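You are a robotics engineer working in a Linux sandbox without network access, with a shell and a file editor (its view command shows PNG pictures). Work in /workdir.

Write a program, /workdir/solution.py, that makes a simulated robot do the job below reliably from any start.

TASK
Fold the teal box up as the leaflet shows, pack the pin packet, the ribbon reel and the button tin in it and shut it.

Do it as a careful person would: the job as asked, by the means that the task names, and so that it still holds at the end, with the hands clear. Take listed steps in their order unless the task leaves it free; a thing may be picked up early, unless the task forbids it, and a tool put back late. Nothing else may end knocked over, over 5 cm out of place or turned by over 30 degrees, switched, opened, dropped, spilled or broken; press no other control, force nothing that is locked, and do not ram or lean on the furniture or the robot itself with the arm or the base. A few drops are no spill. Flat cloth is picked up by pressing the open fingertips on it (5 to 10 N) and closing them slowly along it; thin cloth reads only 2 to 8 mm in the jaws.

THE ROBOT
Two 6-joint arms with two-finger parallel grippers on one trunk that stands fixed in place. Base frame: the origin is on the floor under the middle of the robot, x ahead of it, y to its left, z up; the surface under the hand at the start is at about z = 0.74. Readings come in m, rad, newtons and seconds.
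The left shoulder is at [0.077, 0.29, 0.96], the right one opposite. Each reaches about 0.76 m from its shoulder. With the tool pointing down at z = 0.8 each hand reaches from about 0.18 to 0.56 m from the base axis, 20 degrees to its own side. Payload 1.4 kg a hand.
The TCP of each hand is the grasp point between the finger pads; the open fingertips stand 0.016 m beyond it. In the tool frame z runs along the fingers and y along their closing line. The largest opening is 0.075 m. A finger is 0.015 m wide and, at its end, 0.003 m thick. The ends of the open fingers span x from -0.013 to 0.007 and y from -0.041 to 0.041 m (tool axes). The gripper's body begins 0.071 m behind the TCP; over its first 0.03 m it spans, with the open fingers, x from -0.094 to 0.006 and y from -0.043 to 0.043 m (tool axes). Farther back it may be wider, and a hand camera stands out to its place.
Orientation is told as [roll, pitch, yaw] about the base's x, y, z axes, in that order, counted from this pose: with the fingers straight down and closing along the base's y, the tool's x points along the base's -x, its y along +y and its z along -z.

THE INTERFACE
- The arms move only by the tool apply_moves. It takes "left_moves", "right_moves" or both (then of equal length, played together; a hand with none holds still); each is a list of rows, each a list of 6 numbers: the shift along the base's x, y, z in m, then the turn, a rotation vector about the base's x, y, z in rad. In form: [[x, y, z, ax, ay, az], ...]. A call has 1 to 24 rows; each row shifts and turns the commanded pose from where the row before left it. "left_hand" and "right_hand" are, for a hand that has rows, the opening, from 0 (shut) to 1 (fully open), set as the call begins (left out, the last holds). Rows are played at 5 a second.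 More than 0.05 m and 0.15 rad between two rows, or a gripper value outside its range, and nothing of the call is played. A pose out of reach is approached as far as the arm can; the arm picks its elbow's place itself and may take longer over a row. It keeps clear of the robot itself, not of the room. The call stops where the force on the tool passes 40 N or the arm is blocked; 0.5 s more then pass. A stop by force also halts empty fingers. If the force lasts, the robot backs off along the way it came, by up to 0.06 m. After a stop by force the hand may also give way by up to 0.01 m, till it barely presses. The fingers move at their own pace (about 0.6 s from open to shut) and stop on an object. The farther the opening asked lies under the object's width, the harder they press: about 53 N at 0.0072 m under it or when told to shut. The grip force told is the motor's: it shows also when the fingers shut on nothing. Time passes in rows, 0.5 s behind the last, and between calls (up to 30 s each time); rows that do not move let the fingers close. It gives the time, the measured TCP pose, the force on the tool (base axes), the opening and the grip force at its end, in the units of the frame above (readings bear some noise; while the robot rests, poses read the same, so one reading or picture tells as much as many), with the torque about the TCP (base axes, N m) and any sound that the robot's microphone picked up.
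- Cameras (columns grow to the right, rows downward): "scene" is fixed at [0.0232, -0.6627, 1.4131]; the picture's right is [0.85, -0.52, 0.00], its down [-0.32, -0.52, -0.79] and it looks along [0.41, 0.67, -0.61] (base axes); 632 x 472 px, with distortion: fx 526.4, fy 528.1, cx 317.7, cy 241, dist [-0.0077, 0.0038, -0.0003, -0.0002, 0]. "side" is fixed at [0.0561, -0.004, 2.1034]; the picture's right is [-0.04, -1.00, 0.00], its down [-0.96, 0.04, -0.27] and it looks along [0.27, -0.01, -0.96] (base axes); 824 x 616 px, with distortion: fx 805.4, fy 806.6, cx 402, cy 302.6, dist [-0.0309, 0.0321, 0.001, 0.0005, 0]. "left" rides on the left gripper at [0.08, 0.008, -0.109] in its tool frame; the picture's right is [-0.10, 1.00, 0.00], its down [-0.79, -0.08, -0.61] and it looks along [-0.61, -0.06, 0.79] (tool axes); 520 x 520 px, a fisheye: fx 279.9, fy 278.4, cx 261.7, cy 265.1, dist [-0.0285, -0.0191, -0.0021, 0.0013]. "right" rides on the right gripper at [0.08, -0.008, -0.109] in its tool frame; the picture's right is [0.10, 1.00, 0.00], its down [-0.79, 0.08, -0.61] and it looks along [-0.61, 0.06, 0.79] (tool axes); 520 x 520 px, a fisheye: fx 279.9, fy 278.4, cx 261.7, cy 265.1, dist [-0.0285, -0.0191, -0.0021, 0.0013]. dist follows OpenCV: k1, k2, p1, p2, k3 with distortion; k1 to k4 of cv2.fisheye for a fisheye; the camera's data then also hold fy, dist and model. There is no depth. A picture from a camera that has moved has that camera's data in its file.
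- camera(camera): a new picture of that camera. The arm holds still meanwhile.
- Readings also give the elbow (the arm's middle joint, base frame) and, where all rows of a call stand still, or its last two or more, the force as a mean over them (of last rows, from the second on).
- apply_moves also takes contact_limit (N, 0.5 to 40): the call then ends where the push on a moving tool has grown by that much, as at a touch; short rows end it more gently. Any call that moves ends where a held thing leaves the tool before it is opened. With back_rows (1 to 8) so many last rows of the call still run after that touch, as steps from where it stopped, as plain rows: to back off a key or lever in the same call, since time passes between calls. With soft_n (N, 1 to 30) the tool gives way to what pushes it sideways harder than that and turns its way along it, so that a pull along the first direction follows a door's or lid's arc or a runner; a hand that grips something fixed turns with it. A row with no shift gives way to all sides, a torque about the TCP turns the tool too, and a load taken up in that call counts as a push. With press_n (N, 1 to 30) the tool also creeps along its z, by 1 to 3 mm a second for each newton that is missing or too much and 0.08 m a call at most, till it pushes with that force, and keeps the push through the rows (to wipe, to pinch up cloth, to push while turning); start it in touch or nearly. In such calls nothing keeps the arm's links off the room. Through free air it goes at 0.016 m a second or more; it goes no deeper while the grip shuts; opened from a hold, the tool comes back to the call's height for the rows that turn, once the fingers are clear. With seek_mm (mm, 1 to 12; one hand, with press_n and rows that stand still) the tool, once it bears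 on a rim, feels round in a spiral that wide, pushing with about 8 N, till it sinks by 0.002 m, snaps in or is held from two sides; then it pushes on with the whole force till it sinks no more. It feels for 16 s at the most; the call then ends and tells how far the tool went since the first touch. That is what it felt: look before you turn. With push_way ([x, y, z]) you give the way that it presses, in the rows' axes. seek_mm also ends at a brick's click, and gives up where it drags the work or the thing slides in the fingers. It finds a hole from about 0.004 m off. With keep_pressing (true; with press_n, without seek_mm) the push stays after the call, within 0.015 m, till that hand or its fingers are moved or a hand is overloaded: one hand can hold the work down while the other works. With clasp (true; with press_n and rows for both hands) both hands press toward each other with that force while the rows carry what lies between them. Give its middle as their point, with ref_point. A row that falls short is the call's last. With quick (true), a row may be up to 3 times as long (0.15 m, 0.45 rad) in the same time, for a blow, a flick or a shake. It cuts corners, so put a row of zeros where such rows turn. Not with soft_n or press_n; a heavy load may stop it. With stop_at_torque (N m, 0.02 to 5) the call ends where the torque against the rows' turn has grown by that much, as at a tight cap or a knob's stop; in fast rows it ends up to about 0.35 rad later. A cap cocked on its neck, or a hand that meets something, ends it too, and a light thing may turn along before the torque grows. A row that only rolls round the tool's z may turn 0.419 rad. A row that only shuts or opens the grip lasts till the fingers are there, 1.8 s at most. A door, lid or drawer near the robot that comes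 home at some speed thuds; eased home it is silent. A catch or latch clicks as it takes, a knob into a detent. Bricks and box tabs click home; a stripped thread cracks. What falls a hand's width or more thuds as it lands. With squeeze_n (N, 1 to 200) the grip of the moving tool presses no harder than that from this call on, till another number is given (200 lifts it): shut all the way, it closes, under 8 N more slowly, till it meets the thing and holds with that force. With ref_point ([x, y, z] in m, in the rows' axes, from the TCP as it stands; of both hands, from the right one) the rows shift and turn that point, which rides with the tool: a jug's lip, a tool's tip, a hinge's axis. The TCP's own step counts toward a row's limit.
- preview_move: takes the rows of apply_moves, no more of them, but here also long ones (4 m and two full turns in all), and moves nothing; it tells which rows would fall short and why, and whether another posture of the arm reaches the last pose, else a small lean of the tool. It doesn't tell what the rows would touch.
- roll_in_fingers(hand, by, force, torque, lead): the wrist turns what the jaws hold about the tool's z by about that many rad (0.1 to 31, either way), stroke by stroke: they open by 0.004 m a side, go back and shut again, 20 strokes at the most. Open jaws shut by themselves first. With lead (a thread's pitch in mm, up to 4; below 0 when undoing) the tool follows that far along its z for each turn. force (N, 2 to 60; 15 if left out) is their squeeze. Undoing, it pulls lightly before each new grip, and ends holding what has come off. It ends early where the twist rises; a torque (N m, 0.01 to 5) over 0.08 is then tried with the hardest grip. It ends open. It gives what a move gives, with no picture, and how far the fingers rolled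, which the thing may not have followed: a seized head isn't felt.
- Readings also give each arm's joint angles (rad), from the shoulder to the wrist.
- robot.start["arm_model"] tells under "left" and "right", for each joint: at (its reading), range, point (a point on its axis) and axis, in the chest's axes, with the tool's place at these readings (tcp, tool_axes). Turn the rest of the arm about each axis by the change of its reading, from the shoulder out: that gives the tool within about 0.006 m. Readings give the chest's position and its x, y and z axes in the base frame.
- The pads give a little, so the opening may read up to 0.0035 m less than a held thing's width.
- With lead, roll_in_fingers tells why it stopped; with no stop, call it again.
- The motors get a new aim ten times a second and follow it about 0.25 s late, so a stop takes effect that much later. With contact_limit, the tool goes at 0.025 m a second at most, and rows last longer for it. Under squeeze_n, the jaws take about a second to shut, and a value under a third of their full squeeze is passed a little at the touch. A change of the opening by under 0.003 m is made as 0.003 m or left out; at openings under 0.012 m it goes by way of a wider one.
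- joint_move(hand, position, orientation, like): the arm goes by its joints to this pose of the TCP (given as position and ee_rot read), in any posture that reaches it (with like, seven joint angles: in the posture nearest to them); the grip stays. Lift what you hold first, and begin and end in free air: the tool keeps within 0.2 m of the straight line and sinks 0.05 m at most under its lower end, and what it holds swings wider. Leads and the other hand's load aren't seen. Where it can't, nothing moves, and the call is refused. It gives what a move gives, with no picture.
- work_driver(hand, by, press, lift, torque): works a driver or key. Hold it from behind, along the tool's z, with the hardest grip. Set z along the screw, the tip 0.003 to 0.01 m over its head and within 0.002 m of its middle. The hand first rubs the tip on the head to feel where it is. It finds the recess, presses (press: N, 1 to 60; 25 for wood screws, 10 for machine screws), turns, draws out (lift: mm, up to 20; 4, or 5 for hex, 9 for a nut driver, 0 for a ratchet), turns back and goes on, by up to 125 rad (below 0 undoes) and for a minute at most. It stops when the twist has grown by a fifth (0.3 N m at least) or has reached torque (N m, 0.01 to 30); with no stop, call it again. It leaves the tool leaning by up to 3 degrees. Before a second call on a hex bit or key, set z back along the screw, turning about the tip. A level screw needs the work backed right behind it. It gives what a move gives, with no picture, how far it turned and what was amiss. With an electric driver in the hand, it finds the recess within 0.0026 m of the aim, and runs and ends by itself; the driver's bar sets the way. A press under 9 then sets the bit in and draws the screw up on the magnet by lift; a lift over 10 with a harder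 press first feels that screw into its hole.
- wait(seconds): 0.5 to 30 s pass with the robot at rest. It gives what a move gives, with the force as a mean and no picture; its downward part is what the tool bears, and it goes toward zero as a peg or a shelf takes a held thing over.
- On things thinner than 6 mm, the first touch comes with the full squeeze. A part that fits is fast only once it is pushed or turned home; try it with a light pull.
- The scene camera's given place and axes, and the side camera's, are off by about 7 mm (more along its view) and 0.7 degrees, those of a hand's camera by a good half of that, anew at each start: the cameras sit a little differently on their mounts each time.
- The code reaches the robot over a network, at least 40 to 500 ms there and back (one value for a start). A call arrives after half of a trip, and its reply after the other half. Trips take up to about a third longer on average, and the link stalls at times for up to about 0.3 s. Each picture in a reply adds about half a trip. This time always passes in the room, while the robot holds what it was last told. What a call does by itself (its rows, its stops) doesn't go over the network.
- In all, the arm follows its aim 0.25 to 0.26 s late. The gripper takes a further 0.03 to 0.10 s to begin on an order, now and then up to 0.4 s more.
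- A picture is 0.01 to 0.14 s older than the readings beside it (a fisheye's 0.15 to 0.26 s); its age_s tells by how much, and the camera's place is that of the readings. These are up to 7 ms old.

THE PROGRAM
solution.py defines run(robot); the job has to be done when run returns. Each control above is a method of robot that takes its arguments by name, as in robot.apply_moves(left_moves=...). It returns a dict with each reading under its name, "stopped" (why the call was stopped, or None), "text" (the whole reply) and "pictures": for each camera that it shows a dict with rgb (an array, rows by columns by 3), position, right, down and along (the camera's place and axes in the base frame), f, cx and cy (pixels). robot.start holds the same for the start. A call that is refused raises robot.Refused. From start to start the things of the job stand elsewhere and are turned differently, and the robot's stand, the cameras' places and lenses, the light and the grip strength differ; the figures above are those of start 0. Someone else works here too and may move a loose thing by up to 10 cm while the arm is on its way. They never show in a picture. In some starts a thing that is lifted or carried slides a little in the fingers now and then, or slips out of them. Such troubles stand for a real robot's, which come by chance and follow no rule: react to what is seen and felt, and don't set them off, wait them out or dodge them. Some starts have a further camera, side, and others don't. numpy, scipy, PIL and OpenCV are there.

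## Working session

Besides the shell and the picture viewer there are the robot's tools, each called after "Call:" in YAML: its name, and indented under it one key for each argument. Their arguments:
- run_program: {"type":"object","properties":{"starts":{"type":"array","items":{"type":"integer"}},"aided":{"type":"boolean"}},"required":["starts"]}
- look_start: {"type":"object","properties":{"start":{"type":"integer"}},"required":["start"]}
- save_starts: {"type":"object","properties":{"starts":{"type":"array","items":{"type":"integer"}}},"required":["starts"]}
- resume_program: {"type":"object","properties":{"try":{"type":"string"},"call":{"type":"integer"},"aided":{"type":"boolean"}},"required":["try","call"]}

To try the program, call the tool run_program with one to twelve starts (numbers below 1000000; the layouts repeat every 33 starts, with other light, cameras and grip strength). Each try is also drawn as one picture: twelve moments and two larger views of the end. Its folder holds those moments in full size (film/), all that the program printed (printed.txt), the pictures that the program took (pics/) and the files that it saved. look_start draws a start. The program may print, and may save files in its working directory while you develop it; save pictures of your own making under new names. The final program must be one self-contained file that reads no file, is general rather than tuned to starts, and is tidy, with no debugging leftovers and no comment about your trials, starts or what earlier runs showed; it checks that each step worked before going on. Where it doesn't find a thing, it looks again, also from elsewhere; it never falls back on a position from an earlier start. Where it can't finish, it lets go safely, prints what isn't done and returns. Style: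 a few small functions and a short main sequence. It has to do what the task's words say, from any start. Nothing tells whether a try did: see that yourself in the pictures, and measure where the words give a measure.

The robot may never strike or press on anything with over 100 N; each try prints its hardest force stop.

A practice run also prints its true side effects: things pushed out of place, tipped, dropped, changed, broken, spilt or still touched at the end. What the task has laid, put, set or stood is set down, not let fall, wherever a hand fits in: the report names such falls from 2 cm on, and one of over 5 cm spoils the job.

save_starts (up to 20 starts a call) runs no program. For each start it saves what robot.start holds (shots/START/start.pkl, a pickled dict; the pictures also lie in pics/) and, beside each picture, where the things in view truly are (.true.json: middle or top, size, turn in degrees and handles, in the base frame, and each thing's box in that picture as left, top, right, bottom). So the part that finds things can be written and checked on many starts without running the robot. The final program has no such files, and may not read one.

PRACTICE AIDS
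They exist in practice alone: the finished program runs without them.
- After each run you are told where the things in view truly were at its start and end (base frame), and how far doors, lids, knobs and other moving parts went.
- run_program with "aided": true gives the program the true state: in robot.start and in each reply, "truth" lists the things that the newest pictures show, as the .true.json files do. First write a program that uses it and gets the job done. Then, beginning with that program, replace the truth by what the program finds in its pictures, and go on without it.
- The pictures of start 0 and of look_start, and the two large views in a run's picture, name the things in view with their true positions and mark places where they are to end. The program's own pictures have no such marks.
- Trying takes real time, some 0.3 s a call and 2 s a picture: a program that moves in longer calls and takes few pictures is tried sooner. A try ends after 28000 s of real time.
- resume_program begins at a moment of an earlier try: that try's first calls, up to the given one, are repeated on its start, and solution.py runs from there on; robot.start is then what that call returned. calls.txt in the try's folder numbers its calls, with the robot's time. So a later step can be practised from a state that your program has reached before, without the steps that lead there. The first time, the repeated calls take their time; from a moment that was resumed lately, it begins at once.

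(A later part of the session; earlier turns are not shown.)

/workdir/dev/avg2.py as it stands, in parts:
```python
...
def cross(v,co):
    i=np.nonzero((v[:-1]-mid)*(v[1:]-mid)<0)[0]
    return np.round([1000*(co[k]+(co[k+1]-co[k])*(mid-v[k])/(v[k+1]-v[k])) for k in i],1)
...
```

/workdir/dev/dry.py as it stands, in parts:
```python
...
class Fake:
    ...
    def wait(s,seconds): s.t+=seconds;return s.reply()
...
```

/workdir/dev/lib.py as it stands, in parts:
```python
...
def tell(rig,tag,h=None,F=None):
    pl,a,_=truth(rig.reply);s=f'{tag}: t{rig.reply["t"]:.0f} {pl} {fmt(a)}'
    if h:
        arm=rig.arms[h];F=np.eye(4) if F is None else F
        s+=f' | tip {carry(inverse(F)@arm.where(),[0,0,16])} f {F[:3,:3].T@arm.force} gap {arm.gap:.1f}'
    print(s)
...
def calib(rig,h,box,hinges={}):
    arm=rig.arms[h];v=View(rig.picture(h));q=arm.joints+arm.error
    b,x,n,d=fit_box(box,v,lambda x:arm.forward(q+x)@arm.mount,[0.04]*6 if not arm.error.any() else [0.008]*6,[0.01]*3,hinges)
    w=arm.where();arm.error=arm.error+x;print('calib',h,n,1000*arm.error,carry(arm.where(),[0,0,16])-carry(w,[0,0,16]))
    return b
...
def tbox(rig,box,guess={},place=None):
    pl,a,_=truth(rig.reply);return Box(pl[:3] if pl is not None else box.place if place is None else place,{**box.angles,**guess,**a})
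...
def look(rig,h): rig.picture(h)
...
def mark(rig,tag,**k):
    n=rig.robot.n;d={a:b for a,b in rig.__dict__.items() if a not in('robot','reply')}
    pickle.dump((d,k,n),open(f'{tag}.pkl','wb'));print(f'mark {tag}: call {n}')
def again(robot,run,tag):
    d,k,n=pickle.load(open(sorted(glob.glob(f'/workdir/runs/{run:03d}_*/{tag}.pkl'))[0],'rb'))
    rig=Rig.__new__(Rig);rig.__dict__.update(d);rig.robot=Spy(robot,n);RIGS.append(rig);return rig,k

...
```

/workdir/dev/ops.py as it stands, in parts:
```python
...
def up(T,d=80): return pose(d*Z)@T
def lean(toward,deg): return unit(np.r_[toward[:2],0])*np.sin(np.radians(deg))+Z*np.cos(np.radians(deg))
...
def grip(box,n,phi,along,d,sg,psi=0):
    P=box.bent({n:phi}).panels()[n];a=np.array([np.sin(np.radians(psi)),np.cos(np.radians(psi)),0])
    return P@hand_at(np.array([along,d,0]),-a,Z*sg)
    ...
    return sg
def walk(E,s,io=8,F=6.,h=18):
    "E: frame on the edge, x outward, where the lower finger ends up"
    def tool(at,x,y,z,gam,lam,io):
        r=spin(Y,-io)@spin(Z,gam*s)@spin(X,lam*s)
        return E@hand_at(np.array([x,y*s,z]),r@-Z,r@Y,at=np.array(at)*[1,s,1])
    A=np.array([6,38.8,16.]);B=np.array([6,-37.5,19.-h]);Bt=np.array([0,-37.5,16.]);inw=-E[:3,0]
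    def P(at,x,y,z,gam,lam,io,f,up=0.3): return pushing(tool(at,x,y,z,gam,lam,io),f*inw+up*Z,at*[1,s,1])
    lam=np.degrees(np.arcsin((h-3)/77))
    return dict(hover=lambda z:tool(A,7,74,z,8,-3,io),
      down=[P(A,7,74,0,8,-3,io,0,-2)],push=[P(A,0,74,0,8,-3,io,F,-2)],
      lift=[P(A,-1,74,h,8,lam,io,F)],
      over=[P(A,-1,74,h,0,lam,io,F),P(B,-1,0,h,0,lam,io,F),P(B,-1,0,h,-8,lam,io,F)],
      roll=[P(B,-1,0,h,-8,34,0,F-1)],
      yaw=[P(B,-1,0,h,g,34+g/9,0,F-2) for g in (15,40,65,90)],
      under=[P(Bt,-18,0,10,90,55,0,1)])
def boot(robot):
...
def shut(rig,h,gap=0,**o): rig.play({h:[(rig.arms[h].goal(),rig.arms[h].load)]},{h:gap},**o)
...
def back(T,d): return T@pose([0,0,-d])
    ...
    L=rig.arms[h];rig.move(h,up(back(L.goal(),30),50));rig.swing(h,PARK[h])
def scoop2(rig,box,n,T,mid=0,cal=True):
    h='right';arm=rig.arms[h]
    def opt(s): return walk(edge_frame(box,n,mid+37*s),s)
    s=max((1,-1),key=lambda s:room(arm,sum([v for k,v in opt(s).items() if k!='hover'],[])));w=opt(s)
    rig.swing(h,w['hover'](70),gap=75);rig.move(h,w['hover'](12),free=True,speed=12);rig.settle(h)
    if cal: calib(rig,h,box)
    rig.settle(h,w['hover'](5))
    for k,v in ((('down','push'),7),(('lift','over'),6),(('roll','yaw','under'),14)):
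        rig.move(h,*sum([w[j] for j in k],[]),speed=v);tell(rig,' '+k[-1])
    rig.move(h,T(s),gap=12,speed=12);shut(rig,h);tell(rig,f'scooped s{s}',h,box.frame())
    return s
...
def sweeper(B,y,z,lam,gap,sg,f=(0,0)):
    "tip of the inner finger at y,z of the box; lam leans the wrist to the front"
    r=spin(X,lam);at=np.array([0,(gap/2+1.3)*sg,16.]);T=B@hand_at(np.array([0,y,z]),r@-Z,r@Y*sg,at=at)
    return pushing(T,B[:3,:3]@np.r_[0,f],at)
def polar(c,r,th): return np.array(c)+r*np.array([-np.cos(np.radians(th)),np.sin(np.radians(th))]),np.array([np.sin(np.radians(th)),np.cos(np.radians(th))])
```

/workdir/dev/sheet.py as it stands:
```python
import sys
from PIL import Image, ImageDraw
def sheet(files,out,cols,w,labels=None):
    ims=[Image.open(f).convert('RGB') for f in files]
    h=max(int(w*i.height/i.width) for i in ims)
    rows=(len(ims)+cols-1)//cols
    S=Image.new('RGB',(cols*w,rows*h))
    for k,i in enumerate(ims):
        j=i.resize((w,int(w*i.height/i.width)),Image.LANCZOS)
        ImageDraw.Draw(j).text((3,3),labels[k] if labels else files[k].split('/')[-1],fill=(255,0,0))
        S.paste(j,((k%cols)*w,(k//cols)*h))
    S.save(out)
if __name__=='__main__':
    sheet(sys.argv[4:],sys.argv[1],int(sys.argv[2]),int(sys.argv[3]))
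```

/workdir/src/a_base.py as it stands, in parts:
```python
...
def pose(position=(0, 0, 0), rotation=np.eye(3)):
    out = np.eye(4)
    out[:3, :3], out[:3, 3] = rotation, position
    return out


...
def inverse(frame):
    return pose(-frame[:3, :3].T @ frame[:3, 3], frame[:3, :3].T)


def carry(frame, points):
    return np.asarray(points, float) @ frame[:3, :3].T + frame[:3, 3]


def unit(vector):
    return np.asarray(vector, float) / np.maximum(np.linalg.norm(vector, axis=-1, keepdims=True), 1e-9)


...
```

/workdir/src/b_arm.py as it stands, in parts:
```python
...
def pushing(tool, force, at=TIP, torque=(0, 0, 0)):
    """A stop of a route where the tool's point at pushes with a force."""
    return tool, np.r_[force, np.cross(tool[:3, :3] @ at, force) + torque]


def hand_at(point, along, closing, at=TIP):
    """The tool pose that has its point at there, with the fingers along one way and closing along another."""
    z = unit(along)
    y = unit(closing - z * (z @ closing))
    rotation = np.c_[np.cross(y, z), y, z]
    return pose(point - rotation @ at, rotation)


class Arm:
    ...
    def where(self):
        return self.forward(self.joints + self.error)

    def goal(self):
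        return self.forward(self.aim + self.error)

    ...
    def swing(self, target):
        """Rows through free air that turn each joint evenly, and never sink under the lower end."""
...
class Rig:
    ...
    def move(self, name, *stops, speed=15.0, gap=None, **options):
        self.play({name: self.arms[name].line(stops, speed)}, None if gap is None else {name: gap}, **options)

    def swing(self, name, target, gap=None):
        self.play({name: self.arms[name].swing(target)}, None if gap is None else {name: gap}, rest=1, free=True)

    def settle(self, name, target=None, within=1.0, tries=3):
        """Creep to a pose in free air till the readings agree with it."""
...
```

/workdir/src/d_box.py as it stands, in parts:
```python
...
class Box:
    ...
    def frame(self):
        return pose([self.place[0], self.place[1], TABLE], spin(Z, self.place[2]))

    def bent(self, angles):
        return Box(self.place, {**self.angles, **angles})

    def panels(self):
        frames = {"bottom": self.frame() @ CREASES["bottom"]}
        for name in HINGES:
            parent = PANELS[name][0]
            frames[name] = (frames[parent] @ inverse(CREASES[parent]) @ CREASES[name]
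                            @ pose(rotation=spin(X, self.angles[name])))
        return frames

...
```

Call:
resume_program:
  try: "030_start26"
  call: 113
  aided: true

```text
start 26: the program ran to its end; ended at 368 s after 12 calls; force stops 0; side effects: notions inner is still touched; notions lid is still touched; picture: runs/031_start26/film.png
truly, at the start (base frame, m): teal box middle [0.429, -0.182, 0.741], turned -87.0 degrees; pin packet middle [0.438, 0.128, 0.756], turned -87.0 degrees; teal box inside top [0.431, -0.182, 0.743], turned -87.0 degrees; ribbon reel middle [0.363, 0.122, 0.756], turned 90.0 degrees; button tin middle [0.287, 0.131, 0.756], turned -98.0 degrees; teal box left front ear middle [0.323, -0.085, 0.741], turned to -0.0 degrees (shut 90.0, open 0.0); goods tray middle [0.363, 0.127, 0.745], turned -90.0 degrees; teal box wall top middle [0.306, -0.189, 0.741], turned to -0.0 degrees (shut 90.0, open 0.0); teal box front wall middle [0.331, -0.188, 0.741], turned to -0.0 degrees (shut 90.0, open 0.0); teal box inner wall middle [0.282, -0.191, 0.741], turned to 0.0 degrees (shut 90.0, open 0.0); teal box left side middle [0.423, -0.079, 0.741], turned to 0.0 degrees (shut 90.0, open 0.0); teal box right front ear middle [0.335, -0.291, 0.741], turned to -0.0 degrees (shut 90.0, open 0.0); teal box right side middle [0.435, -0.285, 0.741], turned to 0.0 degrees (shut 90.0, open 0.0); teal box left back ear middle [0.521, -0.074, 0.741], turned to 0.0 degrees (shut 90.0, open 0.0); teal box back wall middle [0.527, -0.177, 0.741], turned to -0.0 degrees (shut 90.0, open 0.0); teal box right back ear middle [0.533, -0.28, 0.741], turned to 0.0 degrees (shut 90.0, open 0.0)
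truly, at the end (base frame, m): teal box middle [0.388, -0.324, 0.743], turned -33.0 degrees; pin packet middle [0.438, 0.128, 0.756], turned -87.0 degrees; teal box inside top [0.389, -0.323, 0.745], turned -33.0 degrees; ribbon reel middle [0.363, 0.122, 0.756], turned 90.0 degrees; button tin middle [0.287, 0.131, 0.756], turned -98.0 degrees; teal box lid flap middle [0.542, -0.091, 0.742], turned to 1.3 degrees (shut 90.0, open 0.0); teal box inner wall middle [0.353, -0.378, 0.81], turned to 2.0 degrees (shut 90.0, open 0.0); teal box wall top middle [0.345, -0.39, 0.791], turned to 41.9 degrees (shut 90.0, open 0.0); teal box front wall middle [0.345, -0.39, 0.767], turned to 82.7 degrees (shut 90.0, open 0.0); teal box lid middle [0.493, -0.164, 0.741], turned to 0.0 degrees (shut 90.0, open 0.0); teal box left front ear middle [0.297, -0.351, 0.773], turned to 91.4 degrees (shut 90.0, open 0.0); teal box right front ear middle [0.399, -0.419, 0.773], turned to 88.6 degrees (shut 90.0, open 0.0); teal box left lid wing middle [0.417, -0.111, 0.742], turned to 1.1 degrees (shut 90.0, open 0.0); teal box right lid wing middle [0.573, -0.213, 0.742], turned to 0.1 degrees (shut 90.0, open 0.0); teal box left side middle [0.315, -0.276, 0.764], turned to 73.6 degrees (shut 90.0, open 0.0); teal box right side middle [0.462, -0.372, 0.764], turned to 74.0 degrees (shut 90.0, open 0.0)
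truly, parts that move: teal box left front ear turns from 90 (shut) to 0 (open) degrees: -0 at the start, -0 to 149.5 on the way, 91.4 at the end; teal box wall top turns from 90 (shut) to 0 (open) degrees: -0 at the start, -0 to 68.3 on the way, 41.9 at the end; teal box front wall turns from 90 (shut) to 0 (open) degrees: -0 at the start, -0 to 102.3 on the way, 82.7 at the end; teal box inner wall turns from 90 (shut) to 0 (open) degrees: 0 at the start, -1.3 to 9.9 on the way, 2 at the end; teal box left side turns from 90 (shut) to 0 (open) degrees: 0 at the start, 0 to 82.9 on the way, 73.6 at the end; teal box right front ear turns from 90 (shut) to 0 (open) degrees: -0 at the start, -0 to 149.4 on the way, 88.6 at the end; teal box right side turns from 90 (shut) to 0 (open) degrees: 0 at the start, 0 to 82.3 on the way, 74 at the end; teal box left back ear turns from 90 (shut) to 0 (open) degrees: 0 at the start, 0 to 79.4 on the way, 79.4 at the end
[ 388. -324.  -33.] F45 LS83 LF91 LB79 RS82 RF77 RB80
mark sweep: call 115
sweep0: t354 [ 388. -324.  -33.  745.    3.] F85 Rim4 In3 LS83 LF91 RS77 RF88 | tip [ -2.4 -99.4  74.6] f [-1.3 -0.5  1.3] gap 34.0
sweep1: t356 [ 388. -324.  -33.  741.    0.] F97 Rim12 In7 LS76 LF128 RS76 RF127 | tip [ -1.4 -80.9  61.5] f [ 0.3 -4.9  3.4] gap 33.7
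sweep2: t357 [ 388. -324.  -33.  741.    0.] F101 Rim57 In9 LS72 LF139 RS73 RF145 | tip [ -1.9 -65.4  43.2] f [ 0.4 -3.1 10.6] gap 34.3
sweep3: t359 [ 388. -324.  -33.  741.    0.] F102 Rim59 In7 LS72 LF147 RS73 RF143 | tip [ -2.7 -65.1  41.9] f [ 0.3 -6.4 22.4] gap 34.4
sweep4: t361 [ 388. -324.  -33.  741.    0.] F102 Rim61 In7 LS72 LF145 RS73 RF144 | tip [ -2.1 -66.8  46.7] f [-0.2 -5.2 28.4] gap 34.1
mark down: call 121
shut: t364 [ 388. -324.  -33.  741.    0.] F101 Rim67 In3 LS74 LF148 RS74 RF148 | tip [ -1.1 -53.2  47.5] f [-2.5 -1.4 26.9] gap 0.0
free: t367 [ 388. -324.  -33.  744.    2.] F83 Rim42 In2 LS74 LF92 RS74 RF89 | tip [ -0.1 -77.6  84. ] f [-0.3 -1.7 -0.3] gap 40.0
mark rolled: call 125
```

```bash
cd /workdir; ls runs/031_start26/film runs/031_start26/pics; python3 dev/sheet.py /tmp/a.png 2 700 runs/031_start26/pics/*right*.png
```

```text
runs/031_start26/film:
00_296s.png
01_296s.png
02_312s.png
03_312s.png
04_312s.png
05_331s.png
06_331s.png
07_349s.png
08_349s.png
09_349s.png
10_368s.png
11_368s.png

runs/031_start26/pics:
156_right.json
156_right.png
160_right.json
160_right.png
```

View /workdir/runs/031_start26/film.png

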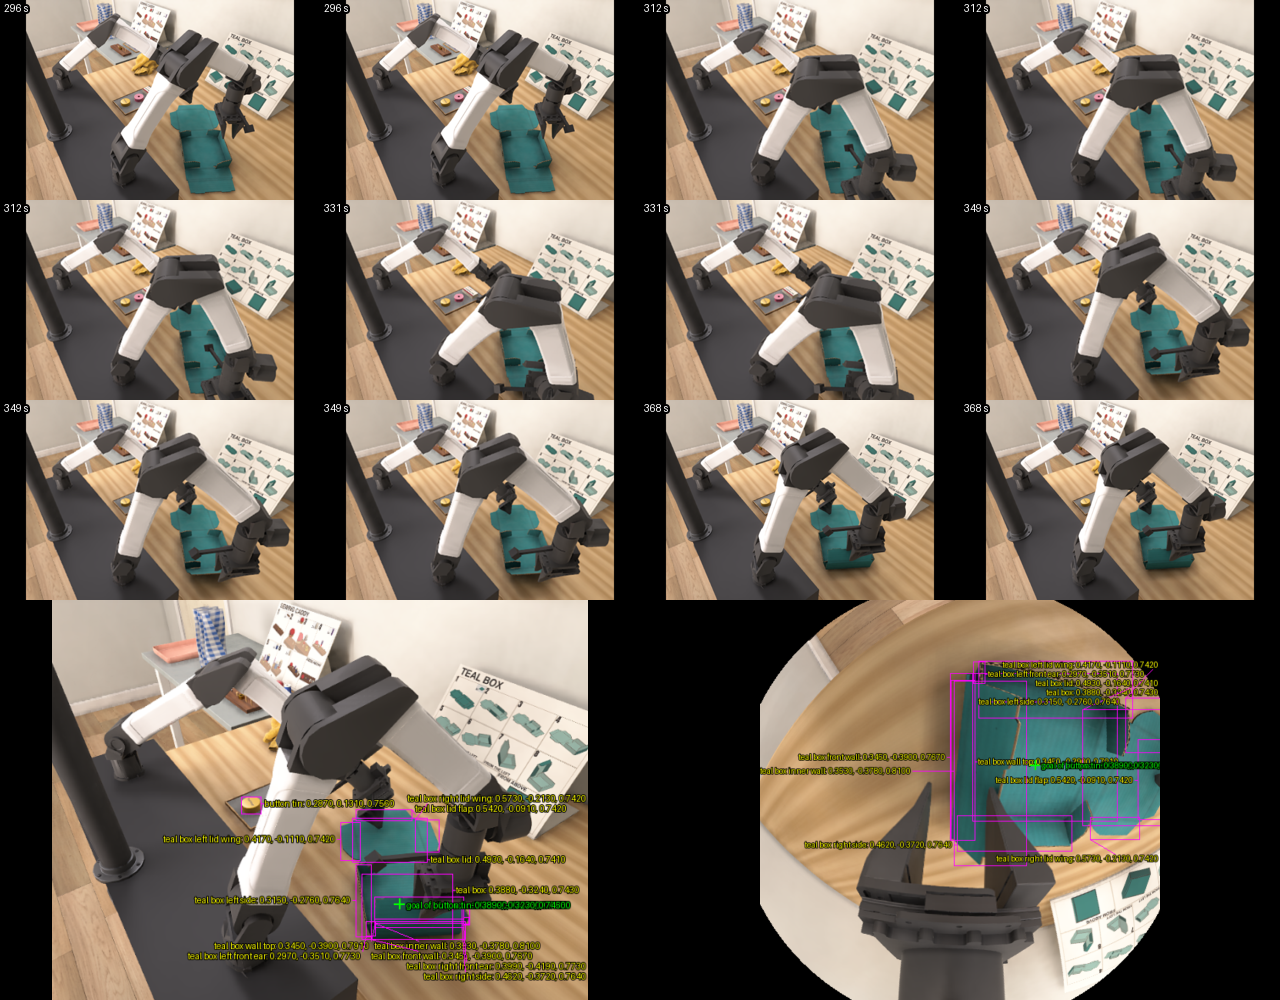

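```bash
cd /workdir; cat > solution.py <<'EOF'
import sys;sys.path.insert(0,'/workdir/dev')
from ops import *
def run(robot):
    rig,k=again(robot,31,'sweep')
    box=k['box'];sg=k['sg'];h='right';arm=rig.arms[h];L=rig.arms['left'];B=box.frame()
    gap=40;a=box.angles['front'];c0=(-76.6,1.35);c1=(-76.6,44.5)
    def S(c,r,th,lam,F): p,nv=polar(c,r,th);return sweeper(B,*(p-2.7*nv),lam,gap,sg,F*nv if np.isscalar(F) else F)
    w=[[S(c0,75,a-25,0,0)]+[S(c0,75,t,0,2) for t in np.linspace(a,90,4)],
        [S(c1,32,105,4,5.5),S(c1,32,120,8,(4,-4)),S(c1,32,135,11,(2,-6))],[S(c1,32,150,15,(-1,-7))],[S(c1,32,160,15,(-3,-7))],[S(c1,32,170,15,(-3,-7))],[S(c1,32,180,15,(-3,-7))],
        [sweeper(B,-44,36,12,gap,sg,(-3,-7))],[sweeper(B,-44,27,8,gap,sg,(-3,-6))],[sweeper(B,-44,18,5,gap,sg,(-3,-4))]]
    for i,st in enumerate(w):
        rig.move(h,*st,speed=10,rest=1,gap=gap);tell(rig,f'sweep{i}',h,B)
    look(rig,h);mark(rig,'down',box=box,sg=sg)
    T=B@hand_at(np.array([0,-73.2,16]),-Z,Y*sg)
    rig.move(h,pushing(T,-4*Z),gap=0,speed=6,rest=4);tell(rig,'shut',h,B)
    shut(rig,h,40);rig.move(h,up(T,90));tell(rig,'free',h,B);look(rig,h);mark(rig,'rolled',box=tbox(rig,box))
EOF
python3 dev/dry.py 2>&1 | grep -av '^ *File\|\^\^' | tail -4
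```

```text
sweep7: t16 room 0.97 arms 205 table 85
sweep8: t17 room 0.99 arms 200 table 79
shut: t20 room 0.96 arms 200 table 81
free: t23 room 0.63 arms 199 table 83
```

Call:
resume_program:
  try: "031_start26"
  call: 115
  aided: true

```text
start 26: the program ran to its end; ended at 372 s after 14 calls; force stops 0; side effects: notions lid is still touched; notions inner is still touched; picture: runs/032_start26/film.png
truly, at the start (base frame, m): teal box middle [0.429, -0.182, 0.741], turned -87.0 degrees; pin packet middle [0.438, 0.128, 0.756], turned -87.0 degrees; teal box inside top [0.431, -0.182, 0.743], turned -87.0 degrees; ribbon reel middle [0.363, 0.122, 0.756], turned 90.0 degrees; button tin middle [0.287, 0.131, 0.756], turned -98.0 degrees; teal box left front ear middle [0.323, -0.085, 0.741], turned to -0.0 degrees (shut 90.0, open 0.0); goods tray middle [0.363, 0.127, 0.745], turned -90.0 degrees; teal box wall top middle [0.306, -0.189, 0.741], turned to -0.0 degrees (shut 90.0, open 0.0); teal box front wall middle [0.331, -0.188, 0.741], turned to -0.0 degrees (shut 90.0, open 0.0); teal box inner wall middle [0.282, -0.191, 0.741], turned to 0.0 degrees (shut 90.0, open 0.0); teal box left side middle [0.423, -0.079, 0.741], turned to 0.0 degrees (shut 90.0, open 0.0); teal box right front ear middle [0.335, -0.291, 0.741], turned to -0.0 degrees (shut 90.0, open 0.0); teal box right side middle [0.435, -0.285, 0.741], turned to 0.0 degrees (shut 90.0, open 0.0); teal box left back ear middle [0.521, -0.074, 0.741], turned to 0.0 degrees (shut 90.0, open 0.0); teal box back wall middle [0.527, -0.177, 0.741], turned to -0.0 degrees (shut 90.0, open 0.0); teal box right back ear middle [0.533, -0.28, 0.741], turned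 to 0.0 degrees (shut 90.0, open 0.0)
truly, at the end (base frame, m): teal box middle [0.39, -0.321, 0.767], turned -33.0 degrees; teal box inside top [0.392, -0.319, 0.768], turned -33.0 degrees; ribbon reel middle [0.363, 0.122, 0.756], turned 90.0 degrees; button tin middle [0.287, 0.131, 0.756], turned -98.0 degrees; teal box inner wall middle [0.358, -0.371, 0.857], turned to 2.1 degrees (shut 90.0, open 0.0); teal box lid flap middle [0.543, -0.09, 0.742], turned to 1.3 degrees (shut 90.0, open 0.0); teal box wall top middle [0.354, -0.376, 0.833], turned to 2.4 degrees (shut 90.0, open 0.0); teal box front wall middle [0.352, -0.379, 0.809], turned to 84.6 degrees (shut 90.0, open 0.0); teal box lid middle [0.494, -0.164, 0.741], turned to 6.8 degrees (shut 90.0, open 0.0); teal box left front ear middle [0.302, -0.337, 0.816], turned to 91.6 degrees (shut 90.0, open 0.0); teal box right front ear middle [0.41, -0.41, 0.817], turned to 87.1 degrees (shut 90.0, open 0.0); teal box left lid wing middle [0.418, -0.11, 0.742], turned to 1.1 degrees (shut 90.0, open 0.0); teal box right lid wing middle [0.573, -0.213, 0.742], turned to 0.1 degrees (shut 90.0, open 0.0); teal box left side middle [0.318, -0.267, 0.786], turned to 66.9 degrees (shut 90.0, open 0.0); teal box right side middle [0.469, -0.366, 0.786], turned to 66.2 degrees (shut 90.0, open 0.0); teal box back wall middle [0.443, -0.241, 0.744], turned to 8.8 degrees (shut 90.0, open 0.0)
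truly, parts that move: teal box left front ear turns from 90 (shut) to 0 (open) degrees: -0 at the start, -0 to 148.4 on the way, 91.6 at the end; teal box wall top turns from 90 (shut) to 0 (open) degrees: -0 at the start, -0 to 12.5 on the way, 2.4 at the end; teal box front wall turns from 90 (shut) to 0 (open) degrees: -0 at the start, -0 to 105.8 on the way, 84.6 at the end; teal box inner wall turns from 90 (shut) to 0 (open) degrees: 0 at the start, 0 to 10.4 on the way, 2.1 at the end; teal box left side turns from 90 (shut) to 0 (open) degrees: 0 at the start, 0 to 82.7 on the way, 66.9 at the end; teal box right front ear turns from 90 (shut) to 0 (open) degrees: -0 at the start, -0 to 148.4 on the way, 87.1 at the end; teal box right side turns from 90 (shut) to 0 (open) degrees: 0 at the start, 0 to 76.6 on the way, 66.2 at the end; teal box left back ear turns from 90 (shut) to 0 (open) degrees: 0 at the start, 0 to 79.4 on the way, 79.4 at the end
sweep0: t354 [ 388. -324.  -33.  745.    3.] F85 Rim4 In3 LS83 LF91 RS77 RF88 | tip [  -3.1 -102.5   75.2] f [-1.8 -2.2  0. ] gap 40.0
sweep1: t356 [ 388. -324.  -33.  741.    0.] F93 Rim10 In6 LS82 LF118 RS76 RF103 | tip [ -2.4 -89.9  60.6] f [ 0.6 -2.6  5.5] gap 39.8
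sweep2: t357 [ 388. -324.  -33.  741.    0.] F94 Rim4 In2 LS80 LF114 RS76 RF105 | tip [ -3.2 -94.6  47.8] f [ 0.4 -2.   7.3] gap 39.9
sweep3: t358 [ 388. -324.  -33.  741.    0.] F94 Rim4 In2 LS80 LF114 RS76 RF105 | tip [ -3.3 -94.6  47.5] f [ 1.4 -3.8 10.9] gap 40.0
sweep4: t360 [ 388. -324.  -33.  741.    0.] F93 Rim3 In3 LS80 LF108 RS76 RF101 | tip [ -4.8 -96.3  35.3] f [ 0.2 -2.4  3.2] gap 39.9
sweep5: t361 [ 388. -324.  -33.  741.    0.] F92 Rim5 In4 LS80 LF105 RS76 RF100 | tip [ -4.5 -96.8  28.9] f [-0.1 -3.9  3.8] gap 39.8
sweep6: t362 [ 388. -324.  -33.  741.    0.] F94 Rim7 In6 LS80 LF116 RS76 RF105 | tip [ -4.7 -97.4  22. ] f [ 1.4 -4.3  9. ] gap 39.8
sweep7: t364 [ 388. -324.  -33.  741.    0.] F98 Rim9 In5 LS75 LF129 RS75 RF130 | tip [ -4.5 -98.3  16.5] f [-1.4 -4.6  6.2] gap 39.7
sweep8: t365 [ 388. -324.  -33.  741.    0.] F101 Rim8 In4 LS72 LF139 RS74 RF146 | tip [ -3.7 -98.   14.1] f [-2.4 -4.9  6.7] gap 39.7
mark down: call 125
shut: t368 [ 388. -324.  -33.  745.    2.] F98 Rim12 In10 LS70 LF117 RS71 RF118 | tip [ -5.2 -84.   11.4] f [-1.3 -3.   1.1] gap 0.0
free: t371 [ 391. -321.  -33.  769.   16.] F84 Rim2 In2 Lid7 LS67 LF92 RS66 RF87 | tip [  0.8 -82.2 104.5] f [ 0.4 -1.  -0.9] gap 39.9
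mark rolled: call 129
```

```bash
cd /workdir; cat > solution.py <<'EOF'
import sys;sys.path.insert(0,'/workdir/dev')
from ops import *
def run(robot):
    rig,k=again(robot,29,'held')
    box=k['box'];h='right';arm=rig.arms[h];L=rig.arms['left'];B=box.frame()
    def G(f,r,i,Fa,Fn,M,s):
        b=box.bent({'front':f,'rim':r});P=b.panels()['front']
        return pushing(grip(b,'inner',i,37*s,23,s),-Fa*P[:3,1]+Fn*P[:3,2],torque=M*P[:3,0])
    s=scoop2(rig,box,'inner',lambda s:G(27,3,3,0,0,0,s)[0],deg=50)
    def seg(*w):
        w=np.array(w,float);return [G(*p,s) for a,b in zip(w,w[1:]) for p in np.linspace(a,b,5)[1:]]
    rig.move(h,*seg((27,3,3,2,1,0),(40,0,0,5,3,0)),speed=15,rest=1);tell(rig,'f40',h,B)
    rig.move(h,*seg((40,0,0,5,3,0),(90,0,0,4,3,0)),speed=22,rest=1);tell(rig,'front',h,B);mark(rig,'up',box=box,s=s)
    w=[(90,0,0,4,3,0),(91,6,4,3,4,100),(92,13,9,2,4.5,170),(91,25,7,2,4,150),(90,40,6,2,2,120),(89,52,6,2,1,120)]
    for a,b in zip(w,w[1:]):
        rig.move(h,*seg(a,b),speed=15,rest=1);tell(rig,f'{b}',h,B)
    mark(rig,'bent',box=box,s=s);rig.robot.wait(seconds=8)
    rig.move(h,*seg(w[-1],(55,33,0,0,0,0)),speed=22,rest=1);shut(rig,h,30);rig.move(h,back(arm.goal(),50));tell(rig,'free',h,B)
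    look(rig,h);box=tbox(rig,box,{'front':50});mark(rig,'front',box=box)
EOF
sed -i 's/def walk(E,s,io=8,F=6.,h=18):/def walk(E,s,io=8,F=6.,h=18,deg=55):/; s/under=\[P(Bt,-18,0,10,90,55,0,1)\]/under=[P(Bt,-18,0,10,90,deg,0,1)]/; s/def scoop2(rig,box,n,T,mid=0,cal=True):/def scoop2(rig,box,n,T,mid=0,cal=True,deg=55):/; s/return walk(edge_frame(box,n,mid+37\*s),s)/return walk(edge_frame(box,n,mid+37*s),s,deg=deg)/' dev/ops.py
python3 dev/dry.py 2>&1 | grep -av '^ *File\|\^\^' | tail -14
```

```text
[93] 
 push: t15 room 0.50 arms 136 table 69
 over: t19 room 0.52 arms 236 table 71
 under: t27 room 0.17 arms 240 table 44
scooped s1: t29 room 0.57 arms 336 table 29
f40: t31 room 0.60 arms 331 table 35
front: t34 room 0.76 arms 200 table 68
(91, 6, 4, 3, 4, 100): t36 room 0.72 arms 176 table 132
(92, 13, 9, 2, 4.5, 170): t38 room 0.58 arms 150 table 115
(91, 25, 7, 2, 4, 150): t40 room 0.46 arms 128 table 101
(90, 40, 6, 2, 2, 120): t42 room 0.26 arms 83 table 77
(89, 52, 6, 2, 1, 120): t44 room 0.05 arms 50 table 54
free: t58 room 0.21 arms 74 table 69
```

Call:
resume_program:
  try: "029_start26"
  call: 92
  aided: true

```text
start 26: the program ran to its end; ended at 364 s after 28 calls; force stops 0; side effects: notions lid is still touched; picture: runs/033_start26/film.png
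truly, at the start (base frame, m): teal box middle [0.429, -0.182, 0.741], turned -87.0 degrees; pin packet middle [0.438, 0.128, 0.756], turned -87.0 degrees; teal box inside top [0.431, -0.182, 0.743], turned -87.0 degrees; ribbon reel middle [0.363, 0.122, 0.756], turned 90.0 degrees; button tin middle [0.287, 0.131, 0.756], turned -98.0 degrees; teal box left front ear middle [0.323, -0.085, 0.741], turned to -0.0 degrees (shut 90.0, open 0.0); goods tray middle [0.363, 0.127, 0.745], turned -90.0 degrees; teal box wall top middle [0.306, -0.189, 0.741], turned to -0.0 degrees (shut 90.0, open 0.0); teal box front wall middle [0.331, -0.188, 0.741], turned to -0.0 degrees (shut 90.0, open 0.0); teal box inner wall middle [0.282, -0.191, 0.741], turned to 0.0 degrees (shut 90.0, open 0.0); teal box left side middle [0.423, -0.079, 0.741], turned to 0.0 degrees (shut 90.0, open 0.0); teal box right front ear middle [0.335, -0.291, 0.741], turned to -0.0 degrees (shut 90.0, open 0.0); teal box right side middle [0.435, -0.285, 0.741], turned to 0.0 degrees (shut 90.0, open 0.0); teal box left back ear middle [0.521, -0.074, 0.741], turned to 0.0 degrees (shut 90.0, open 0.0); teal box back wall middle [0.527, -0.177, 0.741], turned to -0.0 degrees (shut 90.0, open 0.0); teal box right back ear middle [0.533, -0.28, 0.741], turned to 0.0 degrees (shut 90.0, open 0.0)
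truly, at the end (base frame, m): teal box middle [0.386, -0.325, 0.742], turned -34.0 degrees; pin packet middle [0.438, 0.128, 0.756], turned -87.0 degrees; teal box inside top [0.387, -0.324, 0.743], turned -34.0 degrees; ribbon reel middle [0.363, 0.122, 0.756], turned 90.0 degrees; button tin middle [0.287, 0.131, 0.756], turned -98.0 degrees; teal box lid flap middle [0.541, -0.093, 0.742], turned to 1.3 degrees (shut 90.0, open 0.0); teal box lid middle [0.492, -0.166, 0.741], turned to 0.0 degrees (shut 90.0, open 0.0); teal box inner wall middle [0.325, -0.417, 0.803], turned to 1.4 degrees (shut 90.0, open 0.0); teal box wall top middle [0.329, -0.411, 0.779], turned to 21.0 degrees (shut 90.0, open 0.0); teal box left lid wing middle [0.416, -0.112, 0.742], turned to 1.1 degrees (shut 90.0, open 0.0); teal box left front ear middle [0.297, -0.353, 0.767], turned to 91.3 degrees (shut 90.0, open 0.0); teal box front wall middle [0.336, -0.4, 0.759], turned to 53.1 degrees (shut 90.0, open 0.0); teal box right lid wing middle [0.571, -0.216, 0.742], turned to 0.1 degrees (shut 90.0, open 0.0); teal box right front ear middle [0.392, -0.425, 0.768], turned to 78.0 degrees (shut 90.0, open 0.0); teal box left side middle [0.315, -0.278, 0.763], turned to 79.8 degrees (shut 90.0, open 0.0); teal box back wall middle [0.44, -0.244, 0.741], turned to -0.0 degrees (shut 90.0, open 0.0)
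truly, parts that move: teal box left front ear turns from 90 (shut) to 0 (open) degrees: -0 at the start, -0 to 119.1 on the way, 91.3 at the end; teal box wall top turns from 90 (shut) to 0 (open) degrees: -0 at the start, -0.2 to 39.2 on the way, 21 at the end; teal box front wall turns from 90 (shut) to 0 (open) degrees: -0 at the start, -0 to 93.8 on the way, 53.1 at the end; teal box inner wall turns from 90 (shut) to 0 (open) degrees: 0 at the start, -2.4 to 13.1 on the way, 1.4 at the end; teal box left side turns from 90 (shut) to 0 (open) degrees: 0 at the start, 0 to 82.9 on the way, 79.8 at the end; teal box right front ear turns from 90 (shut) to 0 (open) degrees: -0 at the start, -0 to 108.1 on the way, 78 at the end; teal box right side turns from 90 (shut) to 0 (open) degrees: 0 at the start, 0 to 82.3 on the way, 77.7 at the end; teal box left back ear turns from 90 (shut) to 0 (open) degrees: 0 at the start, 0 to 79.4 on the way, 79.3 at the end
calib right 53 [-16.2 -15.5   7.5 -27.   -8.6   4.9] [ 1.3 -4.8  2. ]
 push: t321 [ 387. -323.  -34.  742.    0.] LF89 LB79 RF77
 over: t325 [ 389. -323.  -33.  746.    3.] F3 Rim2 B3 LF89 LB79 RF77
[105] right hand out of reach, approached as far as the arm can: row 24 (row 24: the arm would meet the robot's body; short by 0.003 m and 0.052 rad)
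 under: t332 [ 389. -323.  -33.  748.    4.] F2 Rim2 B3 LS83 LF89 RF77
scooped s1: t335 [ 389. -323.  -33.  748.    5.] F7 Rim10 In10 B3 LS83 LF89 RF77 | tip [ -32.5 -138.1   38.8] f [-1.4  2.   1.1] gap 2.2
f40: t337 [ 388. -323.  -33.  749.    5.] F15 Rim10 In9 B5 LS83 LF89 RF77 | tip [ -33.  -131.8   49.9] f [ 0.8 -7.1  0.3] gap 2.1
front: t340 [ 388. -322.  -34.  742.    0.] F91 In-2 LS83 LF94 RS78 RF92 | tip [-31.3 -73.1  73.3] f [ 0.8 -3.6  3.8] gap 2.2
mark up: call 110
(91, 6, 4, 3, 4, 100): t341 [ 387. -322.  -34.  742.    0.] F92 Rim5 In2 LS82 LF103 RS78 RF97 | tip [-31.1 -67.6  73.4] f [ 0.7 -4.9  2. ] gap 2.2
(92, 13, 9, 2, 4.5, 170): t343 [ 386. -322.  -34.  742.    0.] F93 Rim11 In8 LS82 LF118 RS78 RF105 | tip [-31.7 -61.6  73.3] f [ 0.9 -4.4  2.2] gap 2.2
(91, 25, 7, 2, 4, 150): t345 [ 386. -322.  -34.  742.    0.] F94 Rim15 In12 LS80 LF119 LB79 RF107 | tip [-31.3 -58.   72.4] f [ 1.8 -3.7  2.9] gap 2.2
(90, 40, 6, 2, 2, 120): t347 [ 386. -322.  -34.  742.    0.] F94 Rim26 In13 LS80 LF115 LB79 RF108 | tip [-31.1 -54.3  71.6] f [ 2.  -2.4  4.4] gap 2.2
(89, 52, 6, 2, 1, 120): t349 [ 386. -322.  -34.  742.    0.] F92 Rim39 In13 LS80 LF103 LB79 RF100 | tip [-29.6 -50.5  68.6] f [ 2.3 -0.6  4.1] gap 2.2
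mark bent: call 115
free: t364 [ 386. -325.  -34.  742.    0.] F53 Rim21 LS80 LF91 RF78 | tip [ -31.1 -103.2  117.8] f [ 0.   1.2 -0.7] gap 30.2
mark front: call 120
```

```bash
cd /workdir; cat > solution.py <<'EOF'
import sys;sys.path.insert(0,'/workdir/dev')
from ops import *
def run(robot):
    rig,k=again(robot,31,'sweep')
    box=k['box'];sg=k['sg'];h='right';arm=rig.arms[h];L=rig.arms['left'];B=box.frame()
    gap=40;a=box.angles['front'];c0=(-76.6,1.35);c1=(-76.6,44.5)
    def S(c,r,th,lam,F): p,nv=polar(c,r,th);return sweeper(B,*(p-2.7*nv),lam,gap,sg,F*nv if np.isscalar(F) else F)
    w=[[S(c0,78,a-25,0,0)]+[S(c0,78,t,0,2.5) for t in np.linspace(a,90,4)],
        [S(c1,37,112,4,(6.5,-1.5))],[S(c1,37,125,6,(5.5,-3))],[S(c1,37,137,8,(3.5,-5))],[S(c1,36,150,10,(1,-6))],[S(c1,35,165,12,(-1.5,-7))],[S(c1,34,180,12,(-2.5,-7))],
        [sweeper(B,-44,36,12,gap,sg,(-3,-7))],[sweeper(B,-44,27,8,gap,sg,(-3,-6))],[sweeper(B,-44,18,5,gap,sg,(-3,-4))]]
    for i,st in enumerate(w):
        rig.move(h,*st,speed=10,rest=1,gap=gap);tell(rig,f'sweep{i}',h,B);print('   finger',carry(inverse(B)@arm.where(),[0,21.3*sg,16])[1:],'want',carry(inverse(B)@arm.goal(),[0,21.3*sg,16])[1:])
        if i in(4,6): mark(rig,f'sw{i}',box=box,sg=sg)
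    look(rig,h);mark(rig,'down',box=box,sg=sg)
    T=B@hand_at(np.array([0,-73.2,16]),-Z,Y*sg)
    rig.move(h,pushing(T,-4*Z),gap=0,speed=6,rest=4);tell(rig,'shut',h,B)
    shut(rig,h,40);rig.move(h,up(T,90));tell(rig,'free',h,B);look(rig,h);mark(rig,'rolled',box=tbox(rig,box))
EOF
python3 dev/dry.py 2>&1 | grep -av '^ *File\|\^\^' | tail -2
```

```text
shut: t21 room 0.96 arms 200 table 81
free: t24 room 0.63 arms 199 table 83
```

Call:
resume_program:
  try: "031_start26"
  call: 115
  aided: true

```text
start 26: the program ran to its end; ended at 373 s after 15 calls; force stops 0; side effects: notions inner is still touched; notions lid is still touched; picture: runs/034_start26/film.png
truly, at the start (base frame, m): teal box middle [0.429, -0.182, 0.741], turned -87.0 degrees; pin packet middle [0.438, 0.128, 0.756], turned -87.0 degrees; teal box inside top [0.431, -0.182, 0.743], turned -87.0 degrees; ribbon reel middle [0.363, 0.122, 0.756], turned 90.0 degrees; button tin middle [0.287, 0.131, 0.756], turned -98.0 degrees; teal box left front ear middle [0.323, -0.085, 0.741], turned to -0.0 degrees (shut 90.0, open 0.0); goods tray middle [0.363, 0.127, 0.745], turned -90.0 degrees; teal box wall top middle [0.306, -0.189, 0.741], turned to -0.0 degrees (shut 90.0, open 0.0); teal box front wall middle [0.331, -0.188, 0.741], turned to -0.0 degrees (shut 90.0, open 0.0); teal box inner wall middle [0.282, -0.191, 0.741], turned to 0.0 degrees (shut 90.0, open 0.0); teal box left side middle [0.423, -0.079, 0.741], turned to 0.0 degrees (shut 90.0, open 0.0); teal box right front ear middle [0.335, -0.291, 0.741], turned to -0.0 degrees (shut 90.0, open 0.0); teal box right side middle [0.435, -0.285, 0.741], turned to 0.0 degrees (shut 90.0, open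 0.0); teal box left back ear middle [0.521, -0.074, 0.741], turned to 0.0 degrees (shut 90.0, open 0.0); teal box back wall middle [0.527, -0.177, 0.741], turned to -0.0 degrees (shut 90.0, open 0.0); teal box right back ear middle [0.533, -0.28, 0.741], turned to 0.0 degrees (shut 90.0, open 0.0)
truly, at the end (base frame, m): teal box middle [0.389, -0.323, 0.762], turned -33.0 degrees; teal box inside top [0.39, -0.321, 0.764], turned -33.0 degrees; ribbon reel middle [0.363, 0.122, 0.756], turned 90.0 degrees; button tin middle [0.287, 0.131, 0.756], turned -98.0 degrees; teal box inner wall middle [0.36, -0.368, 0.847], turned to 1.5 degrees (shut 90.0, open 0.0); teal box lid flap middle [0.542, -0.091, 0.742], turned to 1.3 degrees (shut 90.0, open 0.0); teal box wall top middle [0.355, -0.374, 0.824], turned to 1.8 degrees (shut 90.0, open 0.0); teal box front wall middle [0.352, -0.38, 0.8], turned to 93.0 degrees (shut 90.0, open 0.0); teal box lid middle [0.493, -0.165, 0.741], turned to 5.7 degrees (shut 90.0, open 0.0); teal box left front ear middle [0.298, -0.337, 0.809], turned to 95.4 degrees (shut 90.0, open 0.0); teal box right front ear middle [0.413, -0.412, 0.809], turned to 95.3 degrees (shut 90.0, open 0.0); teal box left lid wing middle [0.417, -0.111, 0.742], turned to 1.1 degrees (shut 90.0, open 0.0); teal box right lid wing middle [0.573, -0.213, 0.742], turned to 0.1 degrees (shut 90.0, open 0.0); teal box left side middle [0.315, -0.268, 0.781], turned to 60.2 degrees (shut 90.0, open 0.0); teal box right side middle [0.469, -0.37, 0.781], turned to 59.8 degrees (shut 90.0, open 0.0); teal box back wall middle [0.442, -0.242, 0.744], turned to 6.9 degrees (shut 90.0, open 0.0)
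truly, parts that move: teal box left front ear turns from 90 (shut) to 0 (open) degrees: -0 at the start, -0 to 161.2 on the way, 95.4 at the end; teal box wall top turns from 90 (shut) to 0 (open) degrees: -0 at the start, -0 to 12.7 on the way, 1.8 at the end; teal box front wall turns from 90 (shut) to 0 (open) degrees: -0 at the start, -0 to 129 on the way, 93 at the end; teal box inner wall turns from 90 (shut) to 0 (open) degrees: 0 at the start, 0 to 8.4 on the way, 1.5 at the end; teal box left side turns from 90 (shut) to 0 (open) degrees: 0 at the start, 0 to 82.7 on the way, 60.2 at the end; teal box right front ear turns from 90 (shut) to 0 (open) degrees: -0 at the start, -0 to 161.8 on the way, 95.3 at the end; teal box right side turns from 90 (shut) to 0 (open) degrees: 0 at the start, 0 to 76.7 on the way, 59.8 at the end; teal box left back ear turns from 90 (shut) to 0 (open) degrees: 0 at the start, 0 to 79.4 on the way, 79.4 at the end
sweep0: t354 [ 388. -324.  -33.  746.    4.] F85 Rim4 In3 LS83 LF91 RS77 RF88 | tip [ -2.  -99.9  77.3] f [-1.6 -2.3 -0.1] gap 40.0
   finger [-78.6  77.2] want [-79.3  79.4]
sweep1: t356 [ 388. -324.  -33.  749.    6.] F95 Rim11 In7 LS79 LF123 RS76 RF112 | tip [ -0.8 -79.1  77.7] f [ 0.5 -3.6  2.3] gap 39.7
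   finger [-57.9  79.7] want [-65.2  79.8]
sweep2: t357 [ 388. -324.  -33.  747.    4.] F98 Rim11 In7 LS75 LF129 RS76 RF132 | tip [ -1.  -78.   72.9] f [ 0.4 -3.8  3.7] gap 39.7
   finger [-56.8  75.1] want [-57.6  76.4]
sweep3: t358 [ 388. -324.  -33.  743.    1.] F101 Rim13 In8 LS72 LF139 RS74 RF147 | tip [ -1.  -77.6  63.4] f [ 0.7 -5.1  2.3] gap 39.7
   finger [-56.4  65.6] want [-51.4  71.7]
sweep4: t359 [ 388. -324.  -33.  741.    0.] F103 Rim12 In8 LS71 LF142 RS72 RF146 | tip [ -1.1 -78.1  60. ] f [ 0.7 -3.   7.4] gap 40.0
   finger [-57.   62.8] want [-46.8  64.8]
mark sw4: call 120
sweep5: t361 [ 388. -324.  -33.  741.    0.] F104 Rim5 In2 LS69 LF145 RS70 RF146 | tip [ -3.2 -85.4  47.1] f [ 0.6 -3.2  9.4] gap 40.0
   finger [-64.3  50. ] want [-43.5  56.2]
sweep6: t362 [ 388. -324.  -33.  741.    0.] F106 Rim5 In2 LS68 LF149 RS68 RF148 | tip [ -3.3 -83.9  46.3] f [ 1.  -4.1 16. ] gap 40.0
   finger [-62.8  49.2] want [-42.6  47.2]
mark sw6: call 122
sweep7: t363 [ 388. -324.  -33.  741.    0.] F109 Rim5 LS65 LF153 RS65 RF152 | tip [ -3.1 -82.7  44.3] f [ 0.5 -3.9 21.8] gap 40.1
   finger [-61.7  47.7] want [-44.  36.]
sweep8: t365 [ 388. -324.  -33.  741.    0.] F112 Rim8 LS60 LF155 RS60 RF155 | tip [ -2.7 -79.5  44.1] f [-2.3 -5.6 24.6] gap 40.1
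   finger [-58.4  46.5] want [-44.  27.]
sweep9: t366 [ 388. -324.  -33.  741.    0.] F119 Rim10 LS53 LF160 RS52 RF161 | tip [ -2.4 -74.5  42.5] f [-1.9 -4.  26.5] gap 40.0
   finger [-53.2  44.2] want [-44.  18.]
mark down: call 126
shut: t369 [ 388. -324.  -33.  741.    0.] F127 Rim7 LS40 LF157 RS40 RF157 | tip [ -1.8 -50.6  41.3] f [-0.7  0.7 21. ] gap 0.0
free: t372 [ 389. -323.  -33.  763.   13.] F93 Rim2 Lid6 LS60 LF96 RS60 RF96 | tip [ -1.1 -77.7 103.3] f [-0.6  0.2 -1.8] gap 39.9
mark rolled: call 130
```

```bash
cd /workdir; cat >> dev/ops.py <<'EOF'
def hold_ear(rig,box,e=100,deg=40,F=8,h='left'):
    L=rig.arms[h];n='left back ear'
    def G(e,side):
        P=box.bent({'left side':side,n:e}).panels()[n];p=carry(P,[0,35,0]);p[2]=TABLE+27+35*np.sin(np.radians(90-side))
        d=unit(-P[:3,1]*[1,1,0]);return hand_at(p,-lean(d,deg),np.cross(d,Z))
    T=G(e,box.angles['left side']);A=pose(G(box.angles[n],box.angles['left side'])[:3,3],T[:3,:3])
    rig.swing(h,up(A,50),gap=75);rig.settle(h);calib(rig,h,box);rig.move(h,up(A,40),A,gap=45,speed=12);shut(rig,h)
    rig.move(h,pushing(G(e,91),-F*Z),speed=8,rest=2)
EOF
cat > solution.py <<'EOF'
import sys;sys.path.insert(0,'/workdir/dev')
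from ops import *
def run(robot):
    rig,k=again(robot,31,'sweep')
    box=k['box'];sg=k['sg'];h='right';arm=rig.arms[h];L=rig.arms['left'];B=box.frame()
    box=box.bent({'right side':77});print(L.error)
    rig.move('left',up(L.goal(),60));hold_ear(rig,box);tell(rig,'held','left',B);look(rig,'left');mark(rig,'held',box=box,sg=sg)
    gap=40;a=box.angles['front'];c0=(-76.6,1.35);c1=(-76.6,44.5)
    def S(c,r,th,lam,F): p,nv=polar(c,r,th);return sweeper(B,*(p-2.7*nv),lam,gap,sg,F*nv if np.isscalar(F) else F)
    w=[[S(c0,78,a-25,0,0)]+[S(c0,78,t,0,2.5) for t in np.linspace(a,90,4)],
        [S(c1,37,112,4,(7,-1.5))],[S(c1,37,125,6,(6.5,-3))],[S(c1,37,137,8,(5,-4))],[S(c1,36,150,10,(3,-5))],[S(c1,35,165,12,(1,-6))],[S(c1,34,180,12,(-1,-7))],
        [sweeper(B,-44,36,12,gap,sg,(-3,-7))],[sweeper(B,-44,27,8,gap,sg,(-3,-6))],[sweeper(B,-44,18,5,gap,sg,(-3,-4))]]
    for i,st in enumerate(w):
        rig.move(h,*st,speed=10,rest=1,gap=gap);tell(rig,f'sweep{i}',h,B);print('   finger',carry(inverse(B)@arm.where(),[0,21.3*sg,16])[1:],'want',carry(inverse(B)@arm.goal(),[0,21.3*sg,16])[1:])
        if i in(4,6): mark(rig,f'sw{i}',box=box,sg=sg)
    look(rig,h);mark(rig,'down',box=box,sg=sg)
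    T=B@hand_at(np.array([0,-73.2,16]),-Z,Y*sg)
    rig.move(h,pushing(T,-4*Z),gap=0,speed=6,rest=4);tell(rig,'shut',h,B)
    shut(rig,h,40);rig.move(h,up(T,90));tell(rig,'free',h,B);look(rig,h);mark(rig,'rolled',box=tbox(rig,box))
EOF
python3 dev/dry.py 2>&1 | grep -av '^ *File\|\^\^\|finger' | tail -16
```

```text
[ 0.   0.  -0.   0.1  0.   0. ]
[116] 
held: t10 room 0.39 arms 123 table 32
sweep0: t15 room 0.73 arms 61 table 93
sweep1: t17 room 0.75 arms 57 table 142
sweep2: t18 room 0.78 arms 54 table 137
sweep3: t19 room 0.81 arms 51 table 130
sweep4: t21 room 0.85 arms 50 table 120
sweep5: t22 room 0.90 arms 50 table 109
sweep6: t24 room 0.93 arms 49 table 100
sweep7: t25 room 0.95 arms 49 table 89
sweep8: t27 room 0.97 arms 40 table 85
sweep9: t28 room 0.99 arms 33 table 79
shut: t31 room 0.96 arms 30 table 81
free: t34 room 0.63 arms 30 table 83
```

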